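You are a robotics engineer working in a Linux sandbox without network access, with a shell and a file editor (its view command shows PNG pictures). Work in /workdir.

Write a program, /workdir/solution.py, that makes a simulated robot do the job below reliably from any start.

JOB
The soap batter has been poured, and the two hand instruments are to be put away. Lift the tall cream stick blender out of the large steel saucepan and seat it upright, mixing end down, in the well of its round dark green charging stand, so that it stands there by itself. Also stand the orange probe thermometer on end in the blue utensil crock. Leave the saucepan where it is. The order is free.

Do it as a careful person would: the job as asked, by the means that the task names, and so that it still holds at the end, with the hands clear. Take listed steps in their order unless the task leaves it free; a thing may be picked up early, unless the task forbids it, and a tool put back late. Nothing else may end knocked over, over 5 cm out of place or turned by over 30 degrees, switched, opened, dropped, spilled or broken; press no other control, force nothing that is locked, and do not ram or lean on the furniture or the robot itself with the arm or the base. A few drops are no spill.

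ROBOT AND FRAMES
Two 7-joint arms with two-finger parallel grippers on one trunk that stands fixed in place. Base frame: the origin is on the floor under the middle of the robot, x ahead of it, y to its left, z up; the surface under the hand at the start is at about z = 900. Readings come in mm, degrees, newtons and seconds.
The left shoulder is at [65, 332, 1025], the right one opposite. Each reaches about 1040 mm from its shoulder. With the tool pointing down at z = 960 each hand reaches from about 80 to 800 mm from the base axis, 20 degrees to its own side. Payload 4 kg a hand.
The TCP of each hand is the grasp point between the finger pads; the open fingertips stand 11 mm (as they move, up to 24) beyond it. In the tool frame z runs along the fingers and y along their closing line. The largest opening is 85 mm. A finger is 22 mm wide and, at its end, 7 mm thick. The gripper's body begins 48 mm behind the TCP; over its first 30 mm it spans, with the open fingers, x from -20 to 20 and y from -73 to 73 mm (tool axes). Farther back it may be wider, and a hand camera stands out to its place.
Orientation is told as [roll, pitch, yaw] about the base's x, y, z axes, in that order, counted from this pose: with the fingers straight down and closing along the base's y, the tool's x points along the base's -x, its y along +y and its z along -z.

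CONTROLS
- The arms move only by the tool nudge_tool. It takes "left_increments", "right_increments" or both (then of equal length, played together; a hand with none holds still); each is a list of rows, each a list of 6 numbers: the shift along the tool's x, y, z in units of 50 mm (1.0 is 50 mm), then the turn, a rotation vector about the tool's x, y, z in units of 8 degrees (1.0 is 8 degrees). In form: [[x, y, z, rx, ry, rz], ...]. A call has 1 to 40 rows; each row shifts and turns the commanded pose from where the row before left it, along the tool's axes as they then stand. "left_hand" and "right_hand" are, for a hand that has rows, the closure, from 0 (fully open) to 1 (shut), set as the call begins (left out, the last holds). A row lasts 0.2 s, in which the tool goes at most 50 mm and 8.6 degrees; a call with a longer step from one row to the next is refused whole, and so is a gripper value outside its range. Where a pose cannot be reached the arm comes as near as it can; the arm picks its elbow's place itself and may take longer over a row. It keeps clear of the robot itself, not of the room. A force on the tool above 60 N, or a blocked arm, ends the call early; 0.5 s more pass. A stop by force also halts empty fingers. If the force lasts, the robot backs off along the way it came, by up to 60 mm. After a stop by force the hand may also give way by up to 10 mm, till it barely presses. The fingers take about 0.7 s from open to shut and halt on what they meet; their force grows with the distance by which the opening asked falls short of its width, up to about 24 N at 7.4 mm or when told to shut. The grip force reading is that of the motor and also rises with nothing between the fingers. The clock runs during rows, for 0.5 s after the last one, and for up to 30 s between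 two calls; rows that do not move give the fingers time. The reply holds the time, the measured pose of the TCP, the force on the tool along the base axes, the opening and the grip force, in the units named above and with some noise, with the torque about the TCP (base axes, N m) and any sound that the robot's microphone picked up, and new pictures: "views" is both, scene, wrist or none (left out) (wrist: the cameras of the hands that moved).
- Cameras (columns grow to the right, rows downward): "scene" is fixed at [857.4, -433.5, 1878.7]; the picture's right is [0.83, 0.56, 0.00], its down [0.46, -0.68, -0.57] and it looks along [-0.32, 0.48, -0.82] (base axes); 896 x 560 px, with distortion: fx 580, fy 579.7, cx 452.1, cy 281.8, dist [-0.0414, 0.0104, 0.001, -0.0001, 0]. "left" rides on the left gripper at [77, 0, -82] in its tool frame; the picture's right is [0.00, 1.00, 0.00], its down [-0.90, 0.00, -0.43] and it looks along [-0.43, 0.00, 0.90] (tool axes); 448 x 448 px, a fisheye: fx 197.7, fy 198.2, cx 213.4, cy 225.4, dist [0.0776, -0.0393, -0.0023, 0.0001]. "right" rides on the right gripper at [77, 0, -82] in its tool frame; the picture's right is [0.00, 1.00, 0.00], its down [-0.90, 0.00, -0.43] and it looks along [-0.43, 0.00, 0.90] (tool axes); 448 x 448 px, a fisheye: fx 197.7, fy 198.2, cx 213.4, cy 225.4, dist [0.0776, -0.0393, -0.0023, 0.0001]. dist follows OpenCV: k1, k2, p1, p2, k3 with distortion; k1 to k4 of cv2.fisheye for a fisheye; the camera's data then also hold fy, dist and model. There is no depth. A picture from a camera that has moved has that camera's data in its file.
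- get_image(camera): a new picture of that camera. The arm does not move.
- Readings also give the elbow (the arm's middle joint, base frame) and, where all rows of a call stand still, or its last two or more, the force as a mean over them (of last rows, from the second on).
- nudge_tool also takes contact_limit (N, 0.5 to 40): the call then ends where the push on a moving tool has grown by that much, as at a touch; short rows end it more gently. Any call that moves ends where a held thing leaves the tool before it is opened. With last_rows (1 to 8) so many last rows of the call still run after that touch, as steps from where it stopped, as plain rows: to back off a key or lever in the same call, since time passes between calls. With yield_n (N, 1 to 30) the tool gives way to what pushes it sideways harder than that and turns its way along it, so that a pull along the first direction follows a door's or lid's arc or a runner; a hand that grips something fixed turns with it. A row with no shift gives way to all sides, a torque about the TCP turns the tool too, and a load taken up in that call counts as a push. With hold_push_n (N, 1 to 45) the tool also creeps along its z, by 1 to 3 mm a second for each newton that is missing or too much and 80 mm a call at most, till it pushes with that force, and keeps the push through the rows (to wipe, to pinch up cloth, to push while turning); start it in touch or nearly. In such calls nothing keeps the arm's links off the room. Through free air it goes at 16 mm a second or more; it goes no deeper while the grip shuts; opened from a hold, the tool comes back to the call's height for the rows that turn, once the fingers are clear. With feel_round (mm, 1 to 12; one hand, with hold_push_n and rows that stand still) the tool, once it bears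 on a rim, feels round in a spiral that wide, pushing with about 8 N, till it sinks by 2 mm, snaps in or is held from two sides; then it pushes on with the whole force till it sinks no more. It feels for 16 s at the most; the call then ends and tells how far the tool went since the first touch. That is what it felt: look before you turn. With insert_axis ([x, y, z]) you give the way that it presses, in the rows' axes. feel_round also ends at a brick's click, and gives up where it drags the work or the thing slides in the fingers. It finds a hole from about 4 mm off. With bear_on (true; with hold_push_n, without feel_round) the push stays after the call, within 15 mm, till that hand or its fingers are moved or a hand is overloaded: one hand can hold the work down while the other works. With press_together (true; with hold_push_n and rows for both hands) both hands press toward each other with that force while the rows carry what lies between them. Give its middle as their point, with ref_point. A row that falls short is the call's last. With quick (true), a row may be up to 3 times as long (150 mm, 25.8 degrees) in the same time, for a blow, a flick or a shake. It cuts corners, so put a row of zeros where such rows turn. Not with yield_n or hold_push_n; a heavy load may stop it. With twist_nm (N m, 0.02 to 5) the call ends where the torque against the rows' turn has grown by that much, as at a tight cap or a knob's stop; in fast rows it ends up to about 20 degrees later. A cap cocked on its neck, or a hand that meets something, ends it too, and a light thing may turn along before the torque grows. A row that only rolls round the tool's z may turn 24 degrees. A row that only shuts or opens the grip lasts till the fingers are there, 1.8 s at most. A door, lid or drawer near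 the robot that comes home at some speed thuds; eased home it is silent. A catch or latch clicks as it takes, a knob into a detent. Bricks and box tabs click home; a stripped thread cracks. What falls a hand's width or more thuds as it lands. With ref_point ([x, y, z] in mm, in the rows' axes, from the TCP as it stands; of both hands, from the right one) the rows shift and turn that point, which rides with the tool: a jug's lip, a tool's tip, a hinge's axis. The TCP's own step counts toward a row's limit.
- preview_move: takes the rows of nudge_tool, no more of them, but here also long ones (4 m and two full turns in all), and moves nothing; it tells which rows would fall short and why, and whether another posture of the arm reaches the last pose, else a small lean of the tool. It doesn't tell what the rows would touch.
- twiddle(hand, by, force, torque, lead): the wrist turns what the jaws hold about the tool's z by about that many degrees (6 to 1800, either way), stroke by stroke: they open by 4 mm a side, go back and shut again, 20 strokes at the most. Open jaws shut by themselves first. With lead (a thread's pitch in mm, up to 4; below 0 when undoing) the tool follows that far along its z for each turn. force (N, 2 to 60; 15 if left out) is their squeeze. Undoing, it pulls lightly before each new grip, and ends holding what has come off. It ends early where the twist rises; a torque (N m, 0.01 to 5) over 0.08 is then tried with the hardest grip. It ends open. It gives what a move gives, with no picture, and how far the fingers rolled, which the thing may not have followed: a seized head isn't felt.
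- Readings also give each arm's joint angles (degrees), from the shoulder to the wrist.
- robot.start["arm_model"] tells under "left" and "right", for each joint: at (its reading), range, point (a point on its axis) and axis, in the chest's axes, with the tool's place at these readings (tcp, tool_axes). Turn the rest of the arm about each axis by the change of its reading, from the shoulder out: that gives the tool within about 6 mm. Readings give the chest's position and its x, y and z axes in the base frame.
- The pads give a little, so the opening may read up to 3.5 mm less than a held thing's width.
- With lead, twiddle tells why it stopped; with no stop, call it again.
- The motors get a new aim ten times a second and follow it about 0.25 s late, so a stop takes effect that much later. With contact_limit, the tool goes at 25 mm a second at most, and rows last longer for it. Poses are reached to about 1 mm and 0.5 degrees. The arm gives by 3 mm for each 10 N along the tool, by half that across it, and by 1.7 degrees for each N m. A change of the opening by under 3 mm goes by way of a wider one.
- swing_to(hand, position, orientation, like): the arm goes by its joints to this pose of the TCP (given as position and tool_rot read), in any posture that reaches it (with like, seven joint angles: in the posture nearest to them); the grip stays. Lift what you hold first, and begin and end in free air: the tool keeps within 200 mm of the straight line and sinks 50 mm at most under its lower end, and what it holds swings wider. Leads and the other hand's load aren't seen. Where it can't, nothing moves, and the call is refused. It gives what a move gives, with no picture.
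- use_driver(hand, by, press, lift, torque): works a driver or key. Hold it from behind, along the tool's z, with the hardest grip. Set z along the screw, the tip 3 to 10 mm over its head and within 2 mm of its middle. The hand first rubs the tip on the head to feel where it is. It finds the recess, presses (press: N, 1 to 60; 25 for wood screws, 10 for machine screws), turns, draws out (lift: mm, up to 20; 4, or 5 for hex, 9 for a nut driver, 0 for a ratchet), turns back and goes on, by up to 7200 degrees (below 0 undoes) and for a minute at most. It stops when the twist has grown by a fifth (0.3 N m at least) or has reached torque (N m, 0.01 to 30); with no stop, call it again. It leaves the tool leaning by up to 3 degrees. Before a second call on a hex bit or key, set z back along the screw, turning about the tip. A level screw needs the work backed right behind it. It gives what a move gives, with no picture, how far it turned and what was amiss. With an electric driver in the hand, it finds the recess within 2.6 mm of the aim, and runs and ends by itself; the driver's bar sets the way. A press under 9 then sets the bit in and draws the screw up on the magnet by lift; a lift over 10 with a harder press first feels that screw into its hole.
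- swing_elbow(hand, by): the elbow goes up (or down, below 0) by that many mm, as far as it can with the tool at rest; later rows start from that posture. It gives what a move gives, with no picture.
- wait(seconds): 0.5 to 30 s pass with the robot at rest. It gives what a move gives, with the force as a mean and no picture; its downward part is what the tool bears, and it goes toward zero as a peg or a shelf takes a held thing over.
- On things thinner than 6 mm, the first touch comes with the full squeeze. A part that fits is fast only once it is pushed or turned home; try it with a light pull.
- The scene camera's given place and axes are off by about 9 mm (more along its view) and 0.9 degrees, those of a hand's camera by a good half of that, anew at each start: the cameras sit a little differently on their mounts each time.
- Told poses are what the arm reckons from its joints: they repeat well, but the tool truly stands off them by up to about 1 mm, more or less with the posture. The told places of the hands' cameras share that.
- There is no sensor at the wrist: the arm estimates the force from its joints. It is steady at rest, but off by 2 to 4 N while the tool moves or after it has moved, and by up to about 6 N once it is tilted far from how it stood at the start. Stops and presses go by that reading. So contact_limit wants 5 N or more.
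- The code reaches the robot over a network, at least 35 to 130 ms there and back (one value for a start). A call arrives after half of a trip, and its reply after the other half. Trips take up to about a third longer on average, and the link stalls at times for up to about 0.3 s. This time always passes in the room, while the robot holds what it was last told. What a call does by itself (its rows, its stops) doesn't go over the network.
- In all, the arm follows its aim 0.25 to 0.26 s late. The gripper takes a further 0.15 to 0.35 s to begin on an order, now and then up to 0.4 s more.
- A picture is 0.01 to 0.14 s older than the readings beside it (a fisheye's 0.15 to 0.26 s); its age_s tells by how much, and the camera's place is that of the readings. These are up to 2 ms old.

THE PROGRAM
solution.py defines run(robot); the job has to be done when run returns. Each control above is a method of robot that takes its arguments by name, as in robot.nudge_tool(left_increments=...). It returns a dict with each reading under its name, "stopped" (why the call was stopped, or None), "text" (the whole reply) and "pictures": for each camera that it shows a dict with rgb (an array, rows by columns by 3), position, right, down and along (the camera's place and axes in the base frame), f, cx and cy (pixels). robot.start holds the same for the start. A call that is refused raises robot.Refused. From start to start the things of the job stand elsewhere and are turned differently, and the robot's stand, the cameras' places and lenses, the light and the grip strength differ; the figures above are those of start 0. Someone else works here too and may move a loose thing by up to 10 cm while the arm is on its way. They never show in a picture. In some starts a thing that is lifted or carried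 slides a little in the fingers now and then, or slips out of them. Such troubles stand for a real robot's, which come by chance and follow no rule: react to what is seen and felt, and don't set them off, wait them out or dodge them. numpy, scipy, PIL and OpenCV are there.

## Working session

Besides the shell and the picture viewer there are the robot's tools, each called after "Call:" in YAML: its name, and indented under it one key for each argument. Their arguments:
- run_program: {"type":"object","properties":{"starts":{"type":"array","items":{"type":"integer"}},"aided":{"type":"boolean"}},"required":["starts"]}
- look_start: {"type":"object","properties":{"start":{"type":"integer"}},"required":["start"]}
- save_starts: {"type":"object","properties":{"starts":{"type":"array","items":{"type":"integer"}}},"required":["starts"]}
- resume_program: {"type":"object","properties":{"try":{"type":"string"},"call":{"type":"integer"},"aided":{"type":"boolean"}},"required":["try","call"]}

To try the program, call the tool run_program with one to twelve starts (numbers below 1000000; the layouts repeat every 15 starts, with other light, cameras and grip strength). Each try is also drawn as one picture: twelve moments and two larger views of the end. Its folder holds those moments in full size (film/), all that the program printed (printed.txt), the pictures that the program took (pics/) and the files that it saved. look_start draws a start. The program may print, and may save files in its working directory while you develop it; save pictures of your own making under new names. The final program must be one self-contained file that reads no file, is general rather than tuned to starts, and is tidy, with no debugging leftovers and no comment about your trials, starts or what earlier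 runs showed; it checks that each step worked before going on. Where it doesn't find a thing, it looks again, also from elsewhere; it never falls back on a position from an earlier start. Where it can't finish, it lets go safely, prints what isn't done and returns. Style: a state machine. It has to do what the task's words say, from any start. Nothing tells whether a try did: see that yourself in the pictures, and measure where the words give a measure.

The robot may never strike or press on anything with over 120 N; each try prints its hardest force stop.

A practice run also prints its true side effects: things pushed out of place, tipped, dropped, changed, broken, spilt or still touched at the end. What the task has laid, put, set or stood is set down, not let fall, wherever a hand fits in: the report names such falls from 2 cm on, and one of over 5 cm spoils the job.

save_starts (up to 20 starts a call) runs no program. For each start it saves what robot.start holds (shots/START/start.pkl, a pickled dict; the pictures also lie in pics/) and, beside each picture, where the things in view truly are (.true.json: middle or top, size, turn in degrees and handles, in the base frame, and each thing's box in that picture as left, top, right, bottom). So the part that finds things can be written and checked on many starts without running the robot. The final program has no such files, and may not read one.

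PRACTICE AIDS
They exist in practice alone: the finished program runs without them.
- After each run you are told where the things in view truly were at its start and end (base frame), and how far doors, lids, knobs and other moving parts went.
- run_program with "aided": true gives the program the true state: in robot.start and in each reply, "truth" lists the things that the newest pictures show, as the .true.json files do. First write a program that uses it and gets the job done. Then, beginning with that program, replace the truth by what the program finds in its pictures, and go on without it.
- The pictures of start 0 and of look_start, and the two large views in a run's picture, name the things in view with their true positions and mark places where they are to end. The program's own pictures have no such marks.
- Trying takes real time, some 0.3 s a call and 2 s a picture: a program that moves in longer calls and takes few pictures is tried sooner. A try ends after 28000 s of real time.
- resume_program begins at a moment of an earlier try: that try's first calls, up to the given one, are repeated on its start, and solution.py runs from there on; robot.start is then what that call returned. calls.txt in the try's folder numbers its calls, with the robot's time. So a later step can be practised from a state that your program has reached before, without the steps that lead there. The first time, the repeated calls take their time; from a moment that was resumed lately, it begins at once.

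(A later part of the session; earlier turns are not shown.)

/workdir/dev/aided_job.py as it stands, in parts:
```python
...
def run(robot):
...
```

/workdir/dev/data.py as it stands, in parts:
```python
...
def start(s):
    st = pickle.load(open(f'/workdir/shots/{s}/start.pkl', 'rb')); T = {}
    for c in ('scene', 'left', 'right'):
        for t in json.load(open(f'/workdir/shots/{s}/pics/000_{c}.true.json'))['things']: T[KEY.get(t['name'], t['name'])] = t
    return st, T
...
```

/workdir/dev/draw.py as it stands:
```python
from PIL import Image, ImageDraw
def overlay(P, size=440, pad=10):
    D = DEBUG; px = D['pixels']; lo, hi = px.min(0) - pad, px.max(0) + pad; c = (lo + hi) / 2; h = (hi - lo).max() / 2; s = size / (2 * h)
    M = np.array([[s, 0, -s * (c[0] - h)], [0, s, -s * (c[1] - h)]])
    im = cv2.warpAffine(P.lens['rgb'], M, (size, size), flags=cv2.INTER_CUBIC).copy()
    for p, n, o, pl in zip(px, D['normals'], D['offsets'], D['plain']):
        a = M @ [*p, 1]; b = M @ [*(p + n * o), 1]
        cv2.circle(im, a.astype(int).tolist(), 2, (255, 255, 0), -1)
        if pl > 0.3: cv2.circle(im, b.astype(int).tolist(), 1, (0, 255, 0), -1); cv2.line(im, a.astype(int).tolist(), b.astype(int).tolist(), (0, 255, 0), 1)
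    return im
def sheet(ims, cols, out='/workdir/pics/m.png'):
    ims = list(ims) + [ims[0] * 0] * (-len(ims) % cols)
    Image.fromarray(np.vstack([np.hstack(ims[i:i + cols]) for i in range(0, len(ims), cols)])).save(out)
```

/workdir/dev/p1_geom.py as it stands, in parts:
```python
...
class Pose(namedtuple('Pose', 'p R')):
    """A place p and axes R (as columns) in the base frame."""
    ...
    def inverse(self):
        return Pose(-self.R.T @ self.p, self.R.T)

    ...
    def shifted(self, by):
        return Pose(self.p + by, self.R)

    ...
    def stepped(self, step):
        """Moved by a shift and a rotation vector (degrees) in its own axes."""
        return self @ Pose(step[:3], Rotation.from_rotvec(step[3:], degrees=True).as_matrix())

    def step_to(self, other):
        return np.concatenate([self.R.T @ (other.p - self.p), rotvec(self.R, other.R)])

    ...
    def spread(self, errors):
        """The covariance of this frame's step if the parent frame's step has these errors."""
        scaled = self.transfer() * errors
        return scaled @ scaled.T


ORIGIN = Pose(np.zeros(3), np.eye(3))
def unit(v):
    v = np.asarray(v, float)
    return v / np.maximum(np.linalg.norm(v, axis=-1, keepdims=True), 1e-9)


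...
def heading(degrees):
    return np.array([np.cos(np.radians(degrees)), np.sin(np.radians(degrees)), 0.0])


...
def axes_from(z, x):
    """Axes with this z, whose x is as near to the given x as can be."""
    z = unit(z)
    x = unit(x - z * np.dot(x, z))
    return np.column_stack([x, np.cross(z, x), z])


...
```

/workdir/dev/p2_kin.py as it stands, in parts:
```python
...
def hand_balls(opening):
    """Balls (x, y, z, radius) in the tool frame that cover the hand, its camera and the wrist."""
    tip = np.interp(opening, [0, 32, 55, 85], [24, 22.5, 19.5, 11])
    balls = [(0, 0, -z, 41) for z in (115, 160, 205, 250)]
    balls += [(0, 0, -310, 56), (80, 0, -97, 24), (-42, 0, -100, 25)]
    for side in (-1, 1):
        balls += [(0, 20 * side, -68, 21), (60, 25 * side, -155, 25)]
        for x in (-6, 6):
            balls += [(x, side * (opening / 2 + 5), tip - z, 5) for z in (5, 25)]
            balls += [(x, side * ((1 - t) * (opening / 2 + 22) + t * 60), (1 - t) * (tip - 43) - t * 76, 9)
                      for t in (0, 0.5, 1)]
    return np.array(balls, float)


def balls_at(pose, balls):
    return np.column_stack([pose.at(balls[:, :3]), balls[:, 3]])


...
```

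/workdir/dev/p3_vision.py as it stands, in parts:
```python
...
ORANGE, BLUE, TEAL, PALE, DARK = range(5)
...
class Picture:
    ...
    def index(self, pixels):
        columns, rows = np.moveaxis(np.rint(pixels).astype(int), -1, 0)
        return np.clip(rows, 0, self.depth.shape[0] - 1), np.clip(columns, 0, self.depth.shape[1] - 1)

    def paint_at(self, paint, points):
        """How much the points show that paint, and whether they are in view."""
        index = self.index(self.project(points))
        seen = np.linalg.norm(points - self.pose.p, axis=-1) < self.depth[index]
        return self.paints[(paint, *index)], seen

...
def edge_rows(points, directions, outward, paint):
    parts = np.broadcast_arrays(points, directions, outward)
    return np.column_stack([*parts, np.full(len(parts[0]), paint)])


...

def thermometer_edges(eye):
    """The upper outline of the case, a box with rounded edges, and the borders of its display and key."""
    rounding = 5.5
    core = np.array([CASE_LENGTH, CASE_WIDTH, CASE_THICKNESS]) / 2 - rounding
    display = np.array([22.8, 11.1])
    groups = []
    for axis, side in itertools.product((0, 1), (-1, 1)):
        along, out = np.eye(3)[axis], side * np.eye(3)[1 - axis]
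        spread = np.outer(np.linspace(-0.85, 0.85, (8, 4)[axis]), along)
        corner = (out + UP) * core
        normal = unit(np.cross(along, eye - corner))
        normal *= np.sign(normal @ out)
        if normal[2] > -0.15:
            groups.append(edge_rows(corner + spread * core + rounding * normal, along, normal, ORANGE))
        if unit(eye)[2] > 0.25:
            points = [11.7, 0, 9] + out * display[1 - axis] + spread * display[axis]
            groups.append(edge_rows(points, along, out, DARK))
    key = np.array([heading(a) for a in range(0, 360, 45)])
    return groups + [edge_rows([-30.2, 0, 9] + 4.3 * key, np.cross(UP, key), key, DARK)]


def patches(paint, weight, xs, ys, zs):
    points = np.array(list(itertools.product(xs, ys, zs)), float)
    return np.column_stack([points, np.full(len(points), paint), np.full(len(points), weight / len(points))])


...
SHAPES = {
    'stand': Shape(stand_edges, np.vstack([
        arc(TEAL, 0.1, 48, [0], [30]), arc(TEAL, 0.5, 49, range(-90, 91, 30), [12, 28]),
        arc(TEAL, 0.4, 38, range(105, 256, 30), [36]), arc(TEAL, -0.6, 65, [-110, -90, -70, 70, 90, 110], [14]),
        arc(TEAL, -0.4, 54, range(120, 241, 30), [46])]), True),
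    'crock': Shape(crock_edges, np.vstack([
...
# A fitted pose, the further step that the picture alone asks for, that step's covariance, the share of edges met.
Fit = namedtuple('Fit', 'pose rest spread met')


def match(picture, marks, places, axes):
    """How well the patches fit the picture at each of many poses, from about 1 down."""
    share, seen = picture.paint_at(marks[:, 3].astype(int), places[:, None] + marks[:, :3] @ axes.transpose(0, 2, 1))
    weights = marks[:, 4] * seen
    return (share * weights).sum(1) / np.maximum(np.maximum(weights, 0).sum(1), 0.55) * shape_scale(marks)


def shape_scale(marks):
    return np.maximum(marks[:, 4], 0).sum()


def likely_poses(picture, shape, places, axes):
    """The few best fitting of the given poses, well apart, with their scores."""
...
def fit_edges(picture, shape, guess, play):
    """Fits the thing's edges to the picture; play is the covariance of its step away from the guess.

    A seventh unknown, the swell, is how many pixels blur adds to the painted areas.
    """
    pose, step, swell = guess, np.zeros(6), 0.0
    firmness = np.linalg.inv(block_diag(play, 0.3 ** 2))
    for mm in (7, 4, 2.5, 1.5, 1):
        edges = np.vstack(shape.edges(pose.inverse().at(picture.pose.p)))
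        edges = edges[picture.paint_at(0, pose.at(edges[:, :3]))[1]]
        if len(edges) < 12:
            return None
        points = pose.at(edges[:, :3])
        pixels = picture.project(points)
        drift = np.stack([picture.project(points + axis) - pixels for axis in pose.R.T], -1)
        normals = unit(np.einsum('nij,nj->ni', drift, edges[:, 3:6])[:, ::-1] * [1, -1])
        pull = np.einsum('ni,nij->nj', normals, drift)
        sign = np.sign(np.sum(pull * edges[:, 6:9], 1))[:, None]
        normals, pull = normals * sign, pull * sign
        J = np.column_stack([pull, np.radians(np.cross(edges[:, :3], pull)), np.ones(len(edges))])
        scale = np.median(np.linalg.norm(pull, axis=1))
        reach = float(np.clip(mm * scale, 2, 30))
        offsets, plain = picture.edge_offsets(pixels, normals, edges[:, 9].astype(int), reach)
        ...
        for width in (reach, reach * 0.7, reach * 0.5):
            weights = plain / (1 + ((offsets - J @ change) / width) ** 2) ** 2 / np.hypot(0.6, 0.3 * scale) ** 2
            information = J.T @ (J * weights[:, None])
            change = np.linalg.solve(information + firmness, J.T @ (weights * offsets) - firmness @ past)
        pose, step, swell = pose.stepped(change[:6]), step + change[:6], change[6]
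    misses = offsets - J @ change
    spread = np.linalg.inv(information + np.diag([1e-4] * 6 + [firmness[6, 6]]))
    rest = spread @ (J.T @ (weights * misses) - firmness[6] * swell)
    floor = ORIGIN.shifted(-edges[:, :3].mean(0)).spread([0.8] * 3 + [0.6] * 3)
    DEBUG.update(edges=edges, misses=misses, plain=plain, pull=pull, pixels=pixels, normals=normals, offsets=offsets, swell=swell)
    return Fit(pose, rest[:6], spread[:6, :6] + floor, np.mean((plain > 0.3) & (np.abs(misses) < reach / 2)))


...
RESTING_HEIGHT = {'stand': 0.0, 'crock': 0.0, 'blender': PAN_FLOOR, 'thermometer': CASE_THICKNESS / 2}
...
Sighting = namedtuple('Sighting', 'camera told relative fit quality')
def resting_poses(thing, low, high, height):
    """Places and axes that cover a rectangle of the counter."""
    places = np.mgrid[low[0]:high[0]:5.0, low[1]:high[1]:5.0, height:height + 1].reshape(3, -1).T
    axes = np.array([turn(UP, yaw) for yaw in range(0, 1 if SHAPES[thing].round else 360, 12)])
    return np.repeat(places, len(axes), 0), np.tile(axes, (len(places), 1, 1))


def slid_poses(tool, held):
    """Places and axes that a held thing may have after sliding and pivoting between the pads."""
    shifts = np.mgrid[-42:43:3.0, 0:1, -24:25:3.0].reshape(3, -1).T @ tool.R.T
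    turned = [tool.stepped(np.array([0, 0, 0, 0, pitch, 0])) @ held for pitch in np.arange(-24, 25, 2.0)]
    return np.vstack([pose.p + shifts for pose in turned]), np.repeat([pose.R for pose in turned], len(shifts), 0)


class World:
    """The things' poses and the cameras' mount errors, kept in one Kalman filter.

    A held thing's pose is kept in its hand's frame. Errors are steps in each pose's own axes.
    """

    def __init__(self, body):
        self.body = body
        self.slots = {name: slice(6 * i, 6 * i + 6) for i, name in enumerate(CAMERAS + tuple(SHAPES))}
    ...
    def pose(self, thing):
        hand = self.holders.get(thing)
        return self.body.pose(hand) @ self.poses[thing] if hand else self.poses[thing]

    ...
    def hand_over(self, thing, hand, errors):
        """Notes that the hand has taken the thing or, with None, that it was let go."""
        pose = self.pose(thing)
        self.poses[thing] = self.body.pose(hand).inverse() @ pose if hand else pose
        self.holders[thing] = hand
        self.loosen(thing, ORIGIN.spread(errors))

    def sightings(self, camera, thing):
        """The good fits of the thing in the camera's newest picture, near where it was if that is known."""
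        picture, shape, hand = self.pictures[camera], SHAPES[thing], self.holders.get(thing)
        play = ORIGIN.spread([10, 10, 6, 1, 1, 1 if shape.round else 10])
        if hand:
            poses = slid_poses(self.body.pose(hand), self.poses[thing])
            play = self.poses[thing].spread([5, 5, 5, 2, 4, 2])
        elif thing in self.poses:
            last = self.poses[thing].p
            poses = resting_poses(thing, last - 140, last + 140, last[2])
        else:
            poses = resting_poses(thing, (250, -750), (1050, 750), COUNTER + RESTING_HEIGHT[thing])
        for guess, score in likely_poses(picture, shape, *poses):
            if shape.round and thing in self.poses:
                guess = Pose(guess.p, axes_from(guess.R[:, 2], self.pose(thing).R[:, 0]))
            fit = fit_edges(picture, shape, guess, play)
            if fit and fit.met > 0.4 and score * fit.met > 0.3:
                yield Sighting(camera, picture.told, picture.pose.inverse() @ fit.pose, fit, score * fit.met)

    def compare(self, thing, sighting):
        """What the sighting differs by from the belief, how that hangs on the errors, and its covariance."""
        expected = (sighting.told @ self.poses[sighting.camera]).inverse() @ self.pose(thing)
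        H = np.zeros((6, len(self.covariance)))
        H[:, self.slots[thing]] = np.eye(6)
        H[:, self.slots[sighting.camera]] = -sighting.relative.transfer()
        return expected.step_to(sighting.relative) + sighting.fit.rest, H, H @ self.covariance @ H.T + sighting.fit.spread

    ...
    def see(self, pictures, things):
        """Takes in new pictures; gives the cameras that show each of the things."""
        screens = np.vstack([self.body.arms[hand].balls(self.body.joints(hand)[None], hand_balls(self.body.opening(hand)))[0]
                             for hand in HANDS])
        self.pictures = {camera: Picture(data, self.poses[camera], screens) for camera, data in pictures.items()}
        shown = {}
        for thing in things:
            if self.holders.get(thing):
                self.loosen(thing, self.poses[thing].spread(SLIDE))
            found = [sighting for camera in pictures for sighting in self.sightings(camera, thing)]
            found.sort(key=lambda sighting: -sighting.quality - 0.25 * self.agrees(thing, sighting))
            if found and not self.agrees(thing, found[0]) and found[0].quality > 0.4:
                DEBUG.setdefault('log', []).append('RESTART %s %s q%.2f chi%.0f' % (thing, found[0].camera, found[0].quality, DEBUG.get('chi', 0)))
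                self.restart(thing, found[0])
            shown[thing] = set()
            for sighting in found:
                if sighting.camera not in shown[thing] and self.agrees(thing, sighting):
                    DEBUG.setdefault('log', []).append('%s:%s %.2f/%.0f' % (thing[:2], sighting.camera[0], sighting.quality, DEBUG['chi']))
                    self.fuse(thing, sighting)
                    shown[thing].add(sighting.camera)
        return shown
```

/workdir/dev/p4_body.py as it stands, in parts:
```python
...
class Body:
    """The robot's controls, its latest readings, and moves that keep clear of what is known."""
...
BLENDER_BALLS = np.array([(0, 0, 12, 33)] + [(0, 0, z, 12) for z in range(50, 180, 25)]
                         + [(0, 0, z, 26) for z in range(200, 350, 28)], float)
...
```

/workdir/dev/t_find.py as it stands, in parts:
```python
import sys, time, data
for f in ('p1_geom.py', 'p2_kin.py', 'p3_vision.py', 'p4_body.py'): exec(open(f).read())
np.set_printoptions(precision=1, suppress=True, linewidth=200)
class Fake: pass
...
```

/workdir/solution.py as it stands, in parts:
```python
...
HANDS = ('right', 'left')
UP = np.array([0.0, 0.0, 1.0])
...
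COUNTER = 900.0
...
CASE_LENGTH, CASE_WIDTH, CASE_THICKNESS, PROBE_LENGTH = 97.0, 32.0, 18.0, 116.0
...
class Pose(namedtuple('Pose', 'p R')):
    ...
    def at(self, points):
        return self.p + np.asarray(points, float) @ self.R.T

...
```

```bash
cd /workdir/dev; cat > t_ov.py <<'E'
import sys, itertools
args = sys.argv[1:]
__name__ = 'x'; exec(open('t_find.py').read()); exec(open('draw.py').read())
ims = []
for a in args:
    d, want, cam, thing = a.split(':')
    st, _ = data.start(int(d.split('start')[1])); r = Fake(); r.start = st; body = Body(r); w = World(body)
    for tag, es in itertools.groupby(data.run('../runs/' + d), lambda e: (e['tag'], e['now']['time'])):
        es = list(es); tag = tag[0]
        if tag == 'th_lift': w.hand_over('thermometer', 'right' if es[0]['now']['right_opening'] < 40 else 'left', [1, 5, 1, 1, 1, 4])
        if tag == 'bl_grip': w.hand_over('blender', 'left', [3, 3, 0.5, 0.4, 0.4, 0])
        body.now = es[0]['now']
        w.see({e['name']: e['pic'] for e in es}, [] if tag == want else ['stand', 'crock', thing])
        if tag == want:
            P = w.pictures[cam]; sh = SHAPES[thing]; hand = w.holders.get(thing)
            poses = slid_poses(body.pose(hand), w.poses[thing]) if hand else resting_poses(thing, w.poses[thing].p - 50, w.poses[thing].p + 50, w.poses[thing].p[2])
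            c = likely_poses(P, sh, *poses) or [(w.pose(thing), 0)]
            f = fit_edges(P, sh, c[0][0], w.poses[thing].spread([5, 5, 5, 2, 4, 2]) if hand else ORIGIN.spread([10, 10, 6, 1, 1, 1]))
            print(a, 'score %.2f' % c[0][1], w.pose(thing).step_to(c[0][0]), f and ('met %.2f' % f.met, w.pose(thing).step_to(f.pose)))
            ims.append(overlay(P, pad=25)); break
sheet(ims, 4)
E
python3 t_ov.py 006_start3:bl_grip:left:blender 006_start4:bl_at:left:blender 006_start6:th_at:right:thermometer 006_start6:th_in:right:thermometer 005_start12:th_in:left:thermometer 006_start4:th_in:right:thermometer 006_start4:bl_over:right:stand 006_start4:bl_far:left:blender 006_start3:th_over:left:thermometer 006_start3:th_over:scene:thermometer 006_start4:th_over:scene:thermometer 006_start4:th_over:left:thermometer
```

```text
Traceback (most recent call last):
  File "/workdir/dev/t_ov.py", line 10, in <module>
    if tag == 'th_lift': w.hand_over('thermometer', 'right' if es[0]['now']['right_opening'] < 40 else 'left', [1, 5, 1, 1, 1, 4])
                         ~~~~~~~~~~~^^^^^^^^^^^^^^^^^^^^^^^^^^^^^^^^^^^^^^^^^^^^^^^^^^^^^^^^^^^^^^^^^^^^^^^^^^^^^^^^^^^^^^^^^^^^^^
  File "<string>", line 321, in hand_over
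  File "<string>", line 308, in pose
KeyError: 'thermometer'
```

View /workdir/pics/m.png

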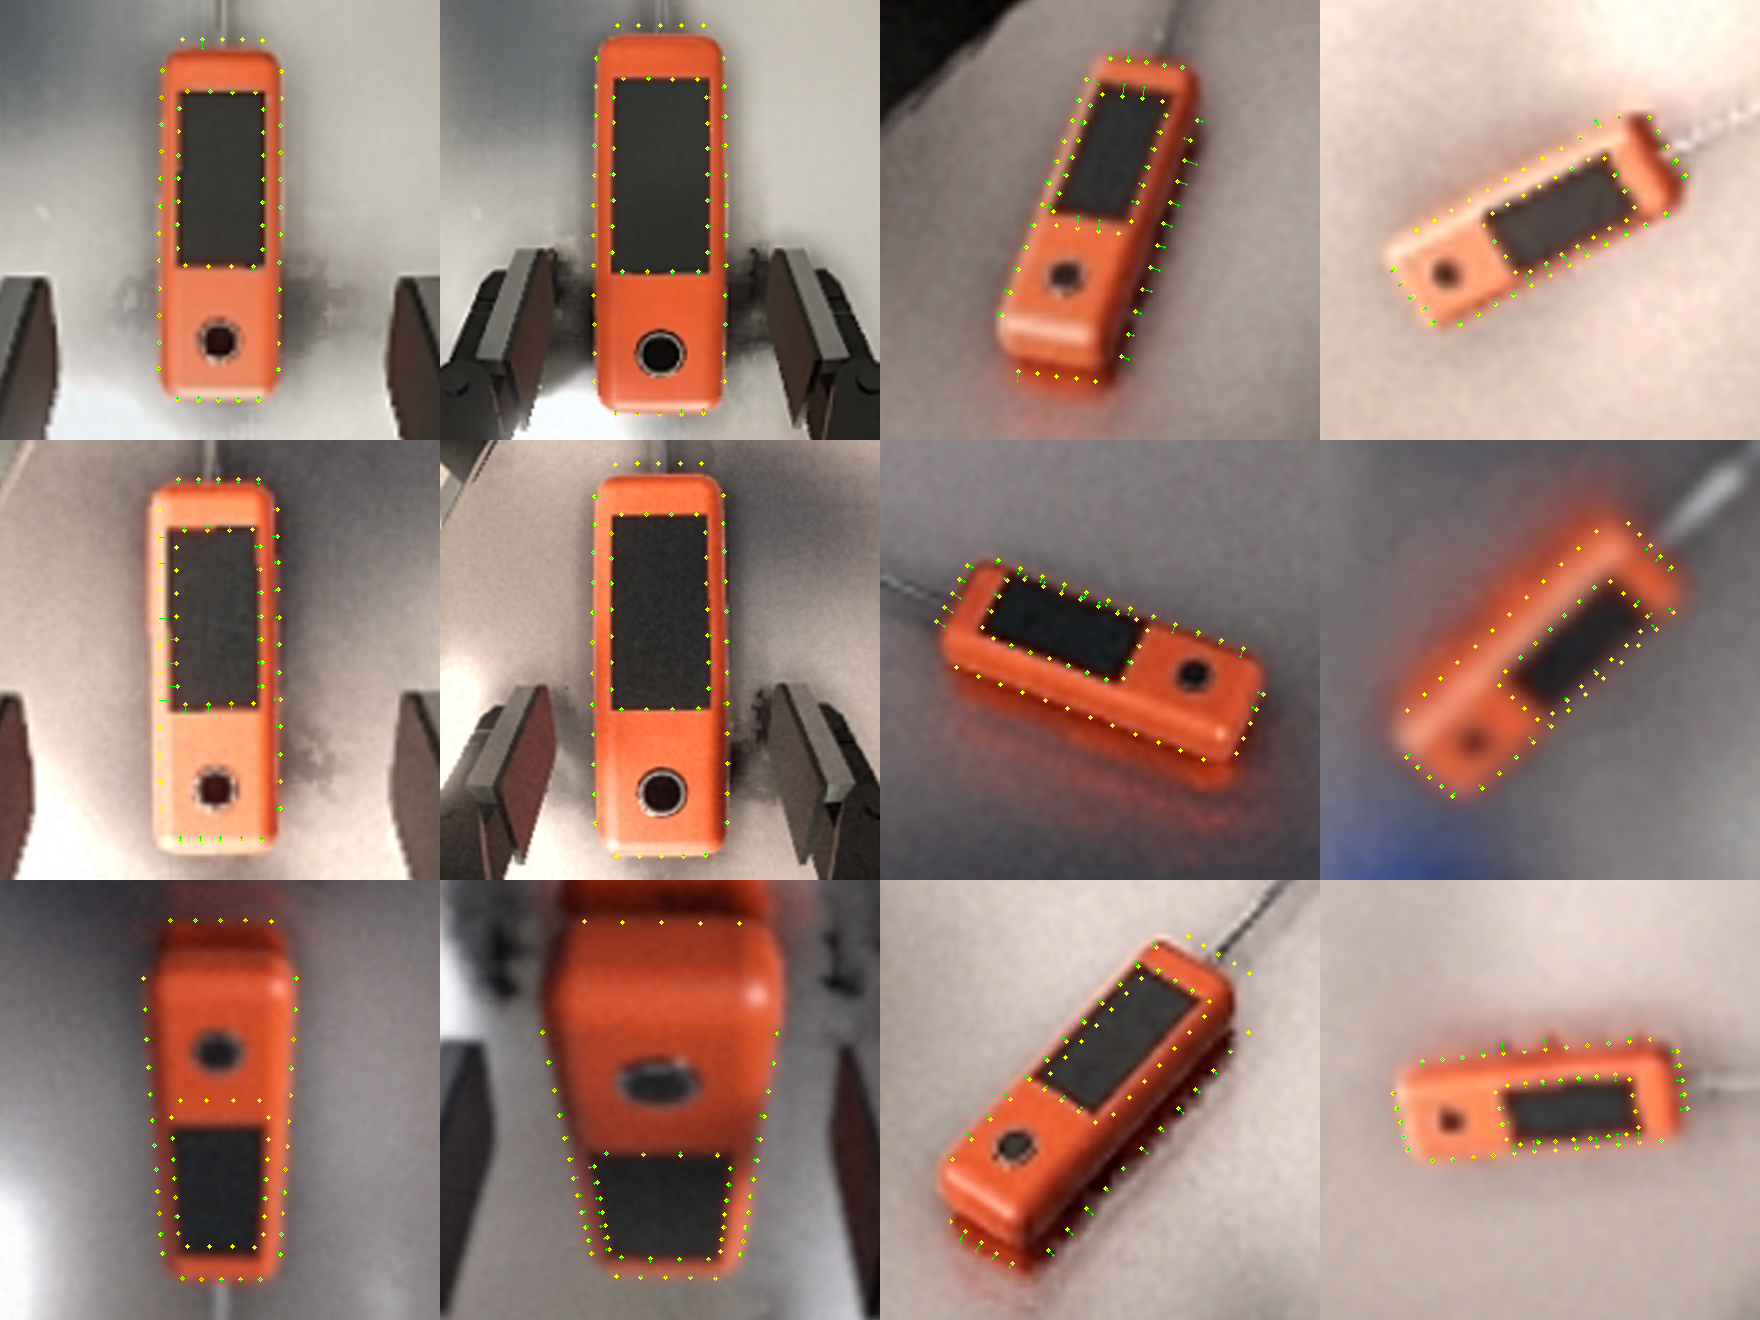

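```bash
cd /workdir/dev; sed -i "s/\[\] if tag == want else \['stand', 'crock', thing\]/[] if tag == want else list(SHAPES)/; s/ims.append(overlay(P, pad=25))/ims.append(overlay(P, size=380, pad=25))/" t_ov.py; python3 t_ov.py 006_start3:bl_grip:left:blender 006_start4:bl_at:left:blender 006_start6:th_at:right:thermometer 006_start6:th_in:right:thermometer 005_start12:th_in:left:thermometer 006_start4:th_in:right:thermometer 006_start4:bl_over:right:stand 006_start4:bl_far:left:blender 006_start3:th_over:left:thermometer 006_start3:th_over:scene:thermometer 006_start4:th_over:scene:thermometer 006_start4:th_over:left:thermometer
```

```text
006_start3:bl_grip:left:blender score 0.95 [-90.3   2.   15.6   0.3  14.   -0. ] ('met 0.47', array([-83.6,   0.8,   6.8,   0. ,  13.6,   0. ]))
006_start4:bl_at:left:blender score 0.72 [10.  -5.   0.   0.2 -0.2 -0. ] ('met 0.42', array([ 2.4,  0.7,  0.7, -0.1, -0.5, -0. ]))
006_start6:th_at:right:thermometer score 0.63 [ 0.  -0.   0.   0.  -0.1  0.7] ('met 0.92', array([-0.3, -0.6, -0.5,  0. ,  0.2,  0.2]))
006_start6:th_in:right:thermometer score 0.98 [ 17.   -0.2 -12.2  -0.2 -12.   -0. ] ('met 0.44', array([  5. ,  -0. ,  -7.7,  -0.9, -10.7,  -0.3]))
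005_start12:th_in:left:thermometer score 0.72 [-0.1  1.7  9.8  0.   2.  -0.3] ('met 0.47', array([ 2.6,  0.4, 10.4, -1.6, -7.1,  0.3]))
006_start4:th_in:right:thermometer score 0.96 [ 12.5  -0.2 -16.1   0.  -18.    0.3] ('met 0.36', array([  3.9,   1.1, -12. ,  -0.1, -18.8,  -1.8]))
006_start4:bl_over:right:stand score 0.78 [ -5.  -10.   -0.    0.1  -0.    0. ] ('met 0.54', array([-0.8, -1.2,  1.3, -0.5,  0.2,  0. ]))
006_start4:bl_far:left:blender score 0.81 [ 0.   5.   0.   0.1 -0.2 -0. ] ('met 0.69', array([ 0.9, -1.5,  0.3, -0.4, -0. , -0. ]))
006_start3:th_over:left:thermometer score 0.00 [0. 0. 0. 0. 0. 0.] None
006_start3:th_over:scene:thermometer score 0.55 [ -6.9   0.2   7.6  -0.2 -14.    0.1] ('met 0.37', array([ -3.7,   4.1,  10.2,   0.4, -11.8,   0. ]))
006_start4:th_over:scene:thermometer score 0.00 [0. 0. 0. 0. 0. 0.] None
006_start4:th_over:left:thermometer score 0.00 [0. 0. 0. 0. 0. 0.] None
```

View /workdir/pics/m.png

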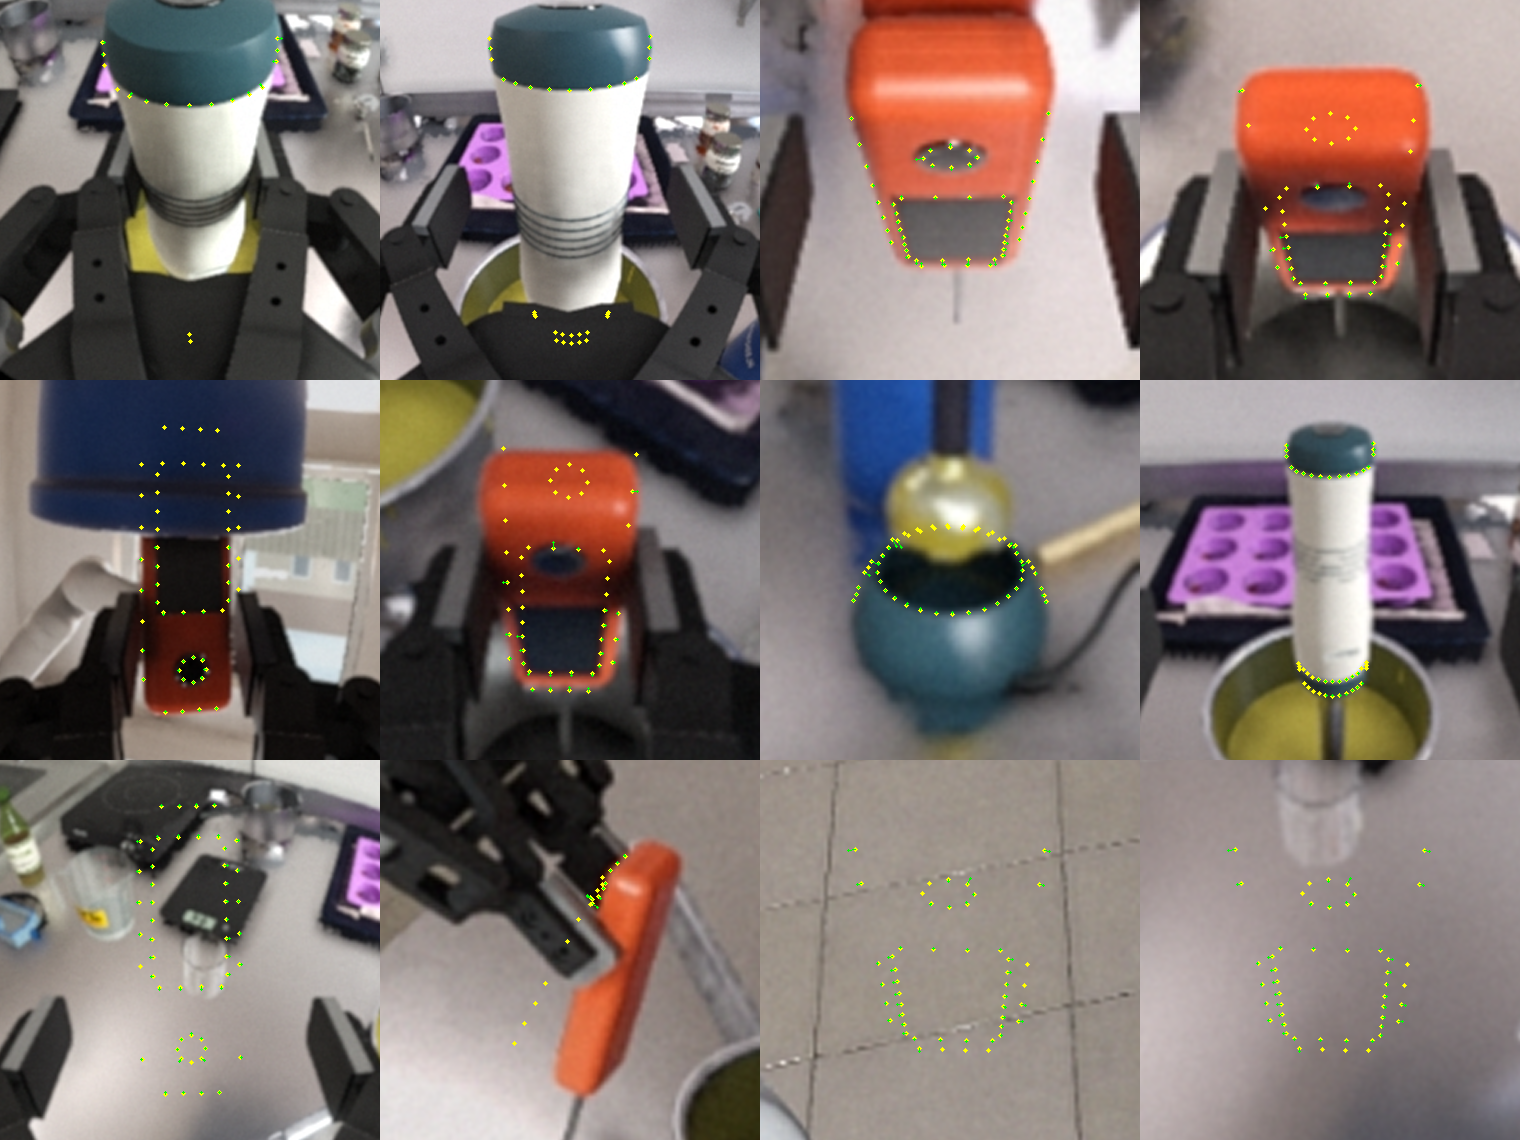

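```bash
cd /workdir/dev; python3 - <<'E'
s=open('p3_vision.py').read()
a=s.index('def thermometer_edges'); b=s.index('def patches')
s=s[:a]+'''def thermometer_edges(eye):
    """The outline of the case, a box with rounded edges, and the borders of its display and key."""
    rounding = 5.5
    core = np.array([CASE_LENGTH, CASE_WIDTH, CASE_THICKNESS]) / 2 - rounding
    display, key = np.array([22.8, 11.1]), np.array([heading(a) for a in range(0, 360, 45)])
    outline, face = [], [edge_rows([-30.2, 0, 9] + 4.3 * key, np.cross(UP, key), key, DARK)]
    for axis, side in itertools.product((0, 1), (-1, 1)):
        along, out = np.eye(3)[axis], side * np.eye(3)[1 - axis]
        spread = np.outer(np.linspace(-0.85, 0.85, (8, 4)[axis]), along)
        face.append(edge_rows([11.7, 0, 9] + out * display[1 - axis] + spread * display[axis], along, out, DARK))
        for corner in ((out + UP) * core, (out - UP) * core):
            normal = unit(np.cross(along, eye - corner))
            normal *= np.sign(normal @ corner)
            if (normal * corner >= 0).all():
                outline.append(edge_rows(corner + spread * core + rounding * normal, along, normal, ORANGE))
    return outline + (face if unit(eye)[2] > 0.3 else [])


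'''+s[b:]
s=s.replace('''        edges = np.vstack(shape.edges(pose.inverse().at(picture.pose.p)))
        edges = edges[picture.paint_at(0, pose.at(edges[:, :3]))[1]]
        if len(edges) < 12:
            return None
        points = pose.at(edges[:, :3])
''','''        edges = np.vstack(shape.edges(pose.inverse().at(picture.pose.p)))
        points = pose.at(edges[:, :3])
        usable = picture.paint_at(0, points)[1] & (points[:, 2] > COUNTER + MIRRORED)
        if usable.sum() < 12:
            return None
        edges, points = edges[usable], points[usable]
''')
s=s.replace('''Fit = namedtuple('Fit', 'pose rest spread met')
''','''Fit = namedtuple('Fit', 'pose rest spread met')
MIRRORED = 7.0  # edges lower than this run into their own image in the counter
''')
s=s.replace('''    floor = ORIGIN.shifted(-edges[:, :3].mean(0)).spread([0.8] * 3 + [0.6] * 3)
''','''    extent = np.linalg.norm(edges[plain > 0.3, :3].std(0)) if (plain > 0.3).sum() > 3 else 1.0
    floor = ORIGIN.shifted(-edges[:, :3].mean(0)).spread([0.8] * 3 + [np.degrees(0.7 / extent)] * 3)
''')
s=s.replace('''    return (share * weights).sum(1) / np.maximum(np.maximum(weights, 0).sum(1), 0.55) * shape_scale(marks)


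def shape_scale(marks):
    return np.maximum(marks[:, 4], 0).sum()
''','''    in_view = np.maximum(weights, 0).sum(1) / np.maximum(marks[:, 4], 0).sum()
    return (share * weights).sum(1) / np.maximum(in_view, 0.55)
''')
a=s.index('def slid_poses'); b=s.index('class World')
s=s[:a]+'''def slid_poses(tool, held):
    """Poses that a held thing may have after sliding and pivoting between the pads, the likeliest first."""
    slides = sorted(itertools.product(range(-40, 41, 10), range(-18, 19, 6)), key=lambda s: abs(s[0]) + 2 * abs(s[1]))
    return (tool.stepped(np.array([along, 0, 0, 0, pitch, 0])) @ held for along, pitch in slides[:35])


'''+s[b:]
a=s.index('    def sightings'); b=s.index('    def compare')
s=s[:a]+'''    def fits(self, picture, thing):
        """Fits of the thing in the picture, near where it was if that is known, each with its quality."""
        shape, hand = SHAPES[thing], self.holders.get(thing)
        if hand:
            for guess in slid_poses(self.body.pose(hand), self.poses[thing]):
                fit = fit_edges(picture, shape, guess, self.poses[thing].spread([5, 3, 4, 1, 3, 2]))
                if fit and fit.met > 0.55:
                    yield fit, fit.met ** 2
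                if not fit or fit.met > 0.7:
                    return
            return
        if thing in self.poses:
            last = self.poses[thing].p
            poses = resting_poses(thing, last - 140, last + 140, last[2])
        else:
            poses = resting_poses(thing, (250, -750), (1050, 750), COUNTER + RESTING_HEIGHT[thing])
        for guess, score in likely_poses(picture, shape, *poses):
            if shape.round and thing in self.poses:
                guess = Pose(guess.p, axes_from(guess.R[:, 2], self.poses[thing].R[:, 0]))
            fit = fit_edges(picture, shape, guess, ORIGIN.spread([10, 10, 6, 1, 1, 1 if shape.round else 10]))
            if fit and fit.met > 0.35 and score * fit.met > 0.25:
                yield fit, score * fit.met

'''+s[b:]
s=s.replace('''            found = [sighting for camera in pictures for sighting in self.sightings(camera, thing)]
''','''            found = [Sighting(camera, picture.told, picture.pose.inverse() @ fit.pose, fit, quality)
                     for camera, picture in self.pictures.items() for fit, quality in self.fits(picture, thing)]
''')
s=s.replace('''                             for hand in HANDS])
''','''                             for hand in HANDS])
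        if 'blender' in self.poses:
            screens = np.vstack([screens, balls_at(self.pose('blender'), BLENDER_BALLS[:4])])
''')
open('p3_vision.py','w').write(s)
s=open('p2_kin.py').read()
s=s.replace("(-42, 0, -100, 25)]","(-42, 0, -100, 25), (0, 0, -68, 26)]")
open('p2_kin.py','w').write(s)
E
python3 t_world.py 006_start1 006_start3 006_start4 006_start6 005_start12 | grep -v "start \|park\|th_hover\|th_free\|th_done\|watch" | sed 's/st \[[^]]*\] cr \[[^]]*\]//' | cut -c1-200
```

```text
006_start1
 th_at     bl [4 1 1] t0.1 th [ 1  0 -1] y0 t0 | RESTART thermometer right q0.52 chi3634 th:r 0.52/2 0.2s
 th_at     bl [2 1 0] t0.1 th [-1  0 -1] y-0 t0 | th:r 0.94/1 0.2s
 th_lift   bl [2 0 0] t0.1 th [0 0 1] y0 t0 | th:r 0.52/0 0.1s
 th_over   bl [2 1 0] t0.1 th [ 0 -1  1] y-2 t-1 | st:l 0.26/2 cr:s 0.61/0 bl:s 0.80/2 bl:r 0.70/1 bl:l 0.46/0 th:s 0.63/2 th:r 0.61/3 0.6s
 th_in     bl [2 0 1] t0.1 th [ 1 -1  0] y-1 t0 | bl:r 0.65/3 th:r 0.50/0 0.2s
 th_set    bl [1 0 1] t0.1 th [ 1 -1 -1] y-2 t-0 | bl:r 0.62/1 th:r 0.38/0 0.7s
 bl_far    bl [2 0 0] t0.1 th [  6 -23  14] y4 t-22 | bl:l 0.63/2 0.1s
 bl_hover  bl [2 0 0] t0.1 th [  6 -23  14] y4 t-22 | st:l 0.31/2 bl:l 0.63/1 0.2s
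 bl_at     bl [2 0 0] t0.1 th [  6 -23  14] y4 t-22 | bl:l 0.84/0 0.2s
 bl_grip   bl [ 0  1 -1] t0.8 th [  6 -23  14] y4 t-22 | st:l 0.60/1 bl:l 1.00/0 0.1s
 bl_lift   bl [ -4   5 152] t1.0 th [  6 -23  14] y4 t-22 | st:s 0.74/1 cr:s 0.44/0 1.3s
 bl_over   bl [ -29 -388   62] t0.7 th [  6 -23  13] y4 t-22 | st:s 0.90/2 st:r 0.82/1 cr:r 0.68/2 cr:s 0.43/0 1.8s
 bl_set    bl [ -29 -388    1] t0.6 th [  6 -23  13] y4 t-22 | st:r 0.87/0 cr:r 0.69/1 1.1s
 bl_done   bl [ -29 -388    1] t0.6 th [  6 -23  13] y4 t-22 | st:r 0.87/0 st:s 0.75/1 cr:r 0.68/1 cr:s 0.37/1 0.6s
006_start3
 th_at     bl [0 5 0] t0.1 th [-2  3  0] y1 t0 | th:r 1.04/2 0.2s
 th_lift   bl [0 5 0] t0.1 th [-1  3 -1] y0 t0 | st:r 0.75/2 th:r 0.82/0 0.2s
 th_over   bl [ 0  3 -1] t0.2 th [ 1  0 -3] y2 t-0 | st:s 0.81/0 cr:s 0.66/2 cr:l 0.47/1 bl:s 0.85/0 bl:l 0.33/3 th:r 0.96/0 th:s 0.83/5 1.0s
 th_in     bl [ 0  3 -1] t0.2 th [ 1  0 -3] y1 t0 | th:r 0.82/0 0.1s
 th_set    bl [ 0  3 -1] t0.2 th [ 1 -1 -3] y-0 t1 | th:r 0.82/0 0.1s
 bl_far    bl [ 0  0 -1] t0.2 th [ 0 -1 -2] y1 t0 | bl:l 0.41/2 0.1s
 bl_hover  bl [ 0  0 -1] t0.2 th [ 0 -1 -2] y1 t0 | bl:l 0.49/0 0.1s
 bl_at     bl [ 0  0 -1] t0.2 th [ 0 -1 -2] y1 t0 | bl:l 0.80/1 0.1s
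 bl_grip   bl [2 0 0] t0.7 th [ 0 -1 -2] y1 t0 | bl:l 0.58/0 0.1s
 bl_lift   bl [ 1  0 -1] t0.1 th [ 0 -1 -2] y1 t0 | st:s 0.87/1 cr:s 0.67/2 bl:s 0.77/0 bl:l 0.66/1 0.4s
 bl_over   bl [ 0 -1 -1] t0.2 th [ 0 -1 -2] y1 t0 | st:s 0.83/3 st:r 0.76/4 cr:r 0.81/4 bl:r 0.66/0 bl:s 0.55/1 bl:l 0.50/4 0.6s
 bl_set    bl [ 0  0 -1] t0.1 th [ 1 -1 -2] y1 t0 | st:r 0.72/2 cr:r 0.84/5 bl:r 0.77/0 bl:l 0.54/1 0.3s
 bl_done   bl [1 0 0] t0.3 th [ 1 -1 -2] y1 t0 | st:s 0.84/0 st:r 0.70/2 st:l 0.36/4 cr:r 0.84/5 bl:r 0.86/0 bl:s 0.69/0 bl:l 0.51/1 0.7s
006_start4
 th_at     bl [ 0 -1  0] t0.1 th [ 0  1 -1] y-0 t0 | th:r 0.85/3 0.3s
 th_lift   bl [ 0 -1  0] t0.1 th [ 1  0 -1] y-0 t1 | th:r 0.69/1 0.1s
 th_over   bl [0 0 1] t0.2 th [-1 -1  1] y-1 t-1 | st:s 0.94/0 cr:l 0.80/4 cr:s 0.61/21 bl:r 0.75/4 bl:l 0.54/2 th:r 0.50/0 0.6s
 th_in     bl [0 0 1] t0.2 th [-1  0 -1] y-1 t-1 | th:r 0.52/0 0.1s
 th_set    bl [0 0 1] t0.2 th [-2 -1  0] y0 t-1 | th:r 0.50/0 0.1s
 bl_far    bl [ 0 -1  1] t0.3 th [-2 -1  0] y4 t-1 | bl:l 0.58/1 0.1s
 bl_hover  bl [ 0 -1  1] t0.3 th [-2 -1  0] y4 t-1 | bl:l 0.55/1 0.1s
 bl_at     bl [ 0 -1  1] t0.3 th [-2 -1  0] y4 t-1 | bl:l 0.87/1 0.1s
 bl_grip   bl [-2  0  0] t0.7 th [-2 -1  0] y4 t-1 | bl:l 0.66/0 0.1s
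 bl_lift   bl [ 1 -1  1] t0.4 th [-2 -1  0] y5 t-1 | st:s 0.95/0 cr:s 0.78/5 bl:s 0.73/0 bl:l 0.56/1 0.4s
 bl_over   bl [ 0 -1  0] t-0.1 th [-2 -1  0] y4 t-1 | st:s 0.91/1 st:r 0.70/1 cr:r 0.76/1 bl:l 0.88/3 bl:s 0.71/3 bl:r 0.69/3 0.5s
 bl_set    bl [ 1 -1  0] t0.6 th [-2 -1  0] y4 t-1 | st:r 0.65/1 cr:r 0.51/6 bl:r 0.59/1 bl:l 0.56/4 0.3s
 bl_done   bl [ 0 -2  1] t0.3 th [-2 -1  0] y4 t-1 | st:s 0.89/1 st:r 0.66/1 cr:r 0.55/5 cr:s 0.27/2 bl:s 0.82/1 bl:r 0.70/1 bl:l 0.62/0 0.6s
006_start6
 th_at     bl [2 1 0] t0.0 th [ 0  1 -1] y0 t0 | th:r 0.55/1 0.2s
 th_lift   bl [2 1 0] t0.0 th [ 1 -1 -1] y0 t0 | st:r 0.77/4 th:r 0.64/1 0.1s
 th_over   bl [2 0 0] t0.0 th [ 0 -1  0] y8 t-0 | st:s 0.89/1 cr:l 0.46/0 cr:s 0.39/2 bl:s 0.79/0 bl:r 0.74/1 bl:l 0.47/4 th:r 0.67/0 th:s 0.66/1 0.7s
 th_in     bl [2 0 0] t0.0 th [ 0 -1  0] y3 t-1 | th:r 0.65/0 0.1s
 th_set    bl [2 0 0] t0.0 th [ 0 -1 -1] y-1 t-1 | th:r 0.58/0 0.1s
 bl_far    bl [1 1 0] t0.1 th [ 0 -1  0] y-7 t-1 | bl:l 0.45/1 0.1s
 bl_hover  bl [1 1 0] t0.1 th [ 0 -1  0] y-7 t-1 | bl:l 0.53/1 0.1s
 bl_at     bl [1 1 0] t0.2 th [ 0 -1  0] y-7 t-1 | bl:l 0.78/1 0.1s
 bl_grip   bl [-2  0 -1] t1.2 th [ 0 -1  0] y-7 t-1 | bl:l 0.58/0 0.1s
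 bl_lift   bl [ -3  -2 154] t1.4 th [ 0 -1  0] y-7 t-1 | st:s 0.85/1 cr:s 0.42/1 1.0s
 bl_over   bl [ -84 -467   61] t1.1 th [ 0 -1  0] y-7 t-1 | st:r 0.87/0 st:s 0.80/2 cr:r 0.73/5 cr:s 0.42/1 1.7s
 bl_set    bl [ -84 -466    0] t1.6 th [ 0 -1  0] y-7 t-1 | st:r 0.92/0 cr:r 0.67/1 1.0s
 bl_done   bl [ -84 -466    0] t1.6 th [ 0 -1  0] y-7 t-1 | st:r 0.90/0 st:s 0.85/2 st:l 0.53/2 cr:r 0.70/2 cr:s 0.42/1 0.6s
005_start12
 th_at     bl [ 2 -3  0] t0.1 th [1 1 0] y1 t0 | st:l 0.80/2 RESTART thermometer left q0.51 chi5635 th:l 0.51/0 0.2s
 th_at     bl [ 1 -4  0] t0.1 th [0 0 0] y0 t0 | th:l 0.84/1 0.2s
 th_lift   bl [ 1 -4  0] t0.1 th [ 1 -1 -1] y-0 t1 | st:l 0.76/3 th:l 0.66/1 0.1s
 th_over   bl [ 1 -5  0] t0.1 th [ 0 -1  0] y1 t0 | st:s 0.89/1 cr:s 0.77/1 bl:s 0.74/1 th:l 0.89/0 th:s 0.83/0 0.5s
 th_in     bl [ 1 -5  0] t0.1 th [ 0 -4  0] y1 t1 | st:l 0.59/3 th:l 0.33/0 0.6s
 th_set    bl [ 1 -5  0] t0.1 th [-1 -4 -1] y2 t2 | st:l 0.55/3 0.6s
 bl_far    bl [ 1 -2  1] t0.1 th [12 19 13] y3 t-15 | bl:l 0.41/2 0.1s
 bl_hover  bl [ 0 -2  2] t0.1 th [12 19 13] y3 t-15 | bl:l 0.36/1 0.1s
 bl_at     bl [ 0 -2  1] t0.1 th [12 19 13] y3 t-15 | bl:l 0.43/0 0.1s
 bl_grip   bl [ 1 -1  0] t0.2 th [12 19 13] y3 t-15 | bl:l 0.42/0 0.5s
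 bl_lift   bl [0 3 0] t0.4 th [12 19 13] y3 t-15 | st:s 0.88/1 cr:s 0.80/0 bl:s 0.73/0 bl:l 0.32/25 0.8s
 bl_over   bl [0 0 1] t0.6 th [12 19 13] y2 t-15 | st:r 0.62/1 st:s 0.62/1 cr:r 0.85/1 cr:s 0.83/0 bl:s 0.66/2 bl:r 0.59/8 bl:l 0.50/5 0.6s
 bl_set    bl [0 0 1] t-0.1 th [12 19 13] y2 t-15 | st:r 0.51/0 cr:r 0.85/2 bl:r 0.42/1 1.1s
 bl_done   bl [ 0 -1  2] t0.5 th [12 19 13] y2 t-15 | st:r 0.55/0 st:s 0.51/3 cr:r 0.79/1 cr:s 0.77/0 bl:s 0.77/1 bl:r 0.61/1 bl:l 0.47/1 0.7s
```

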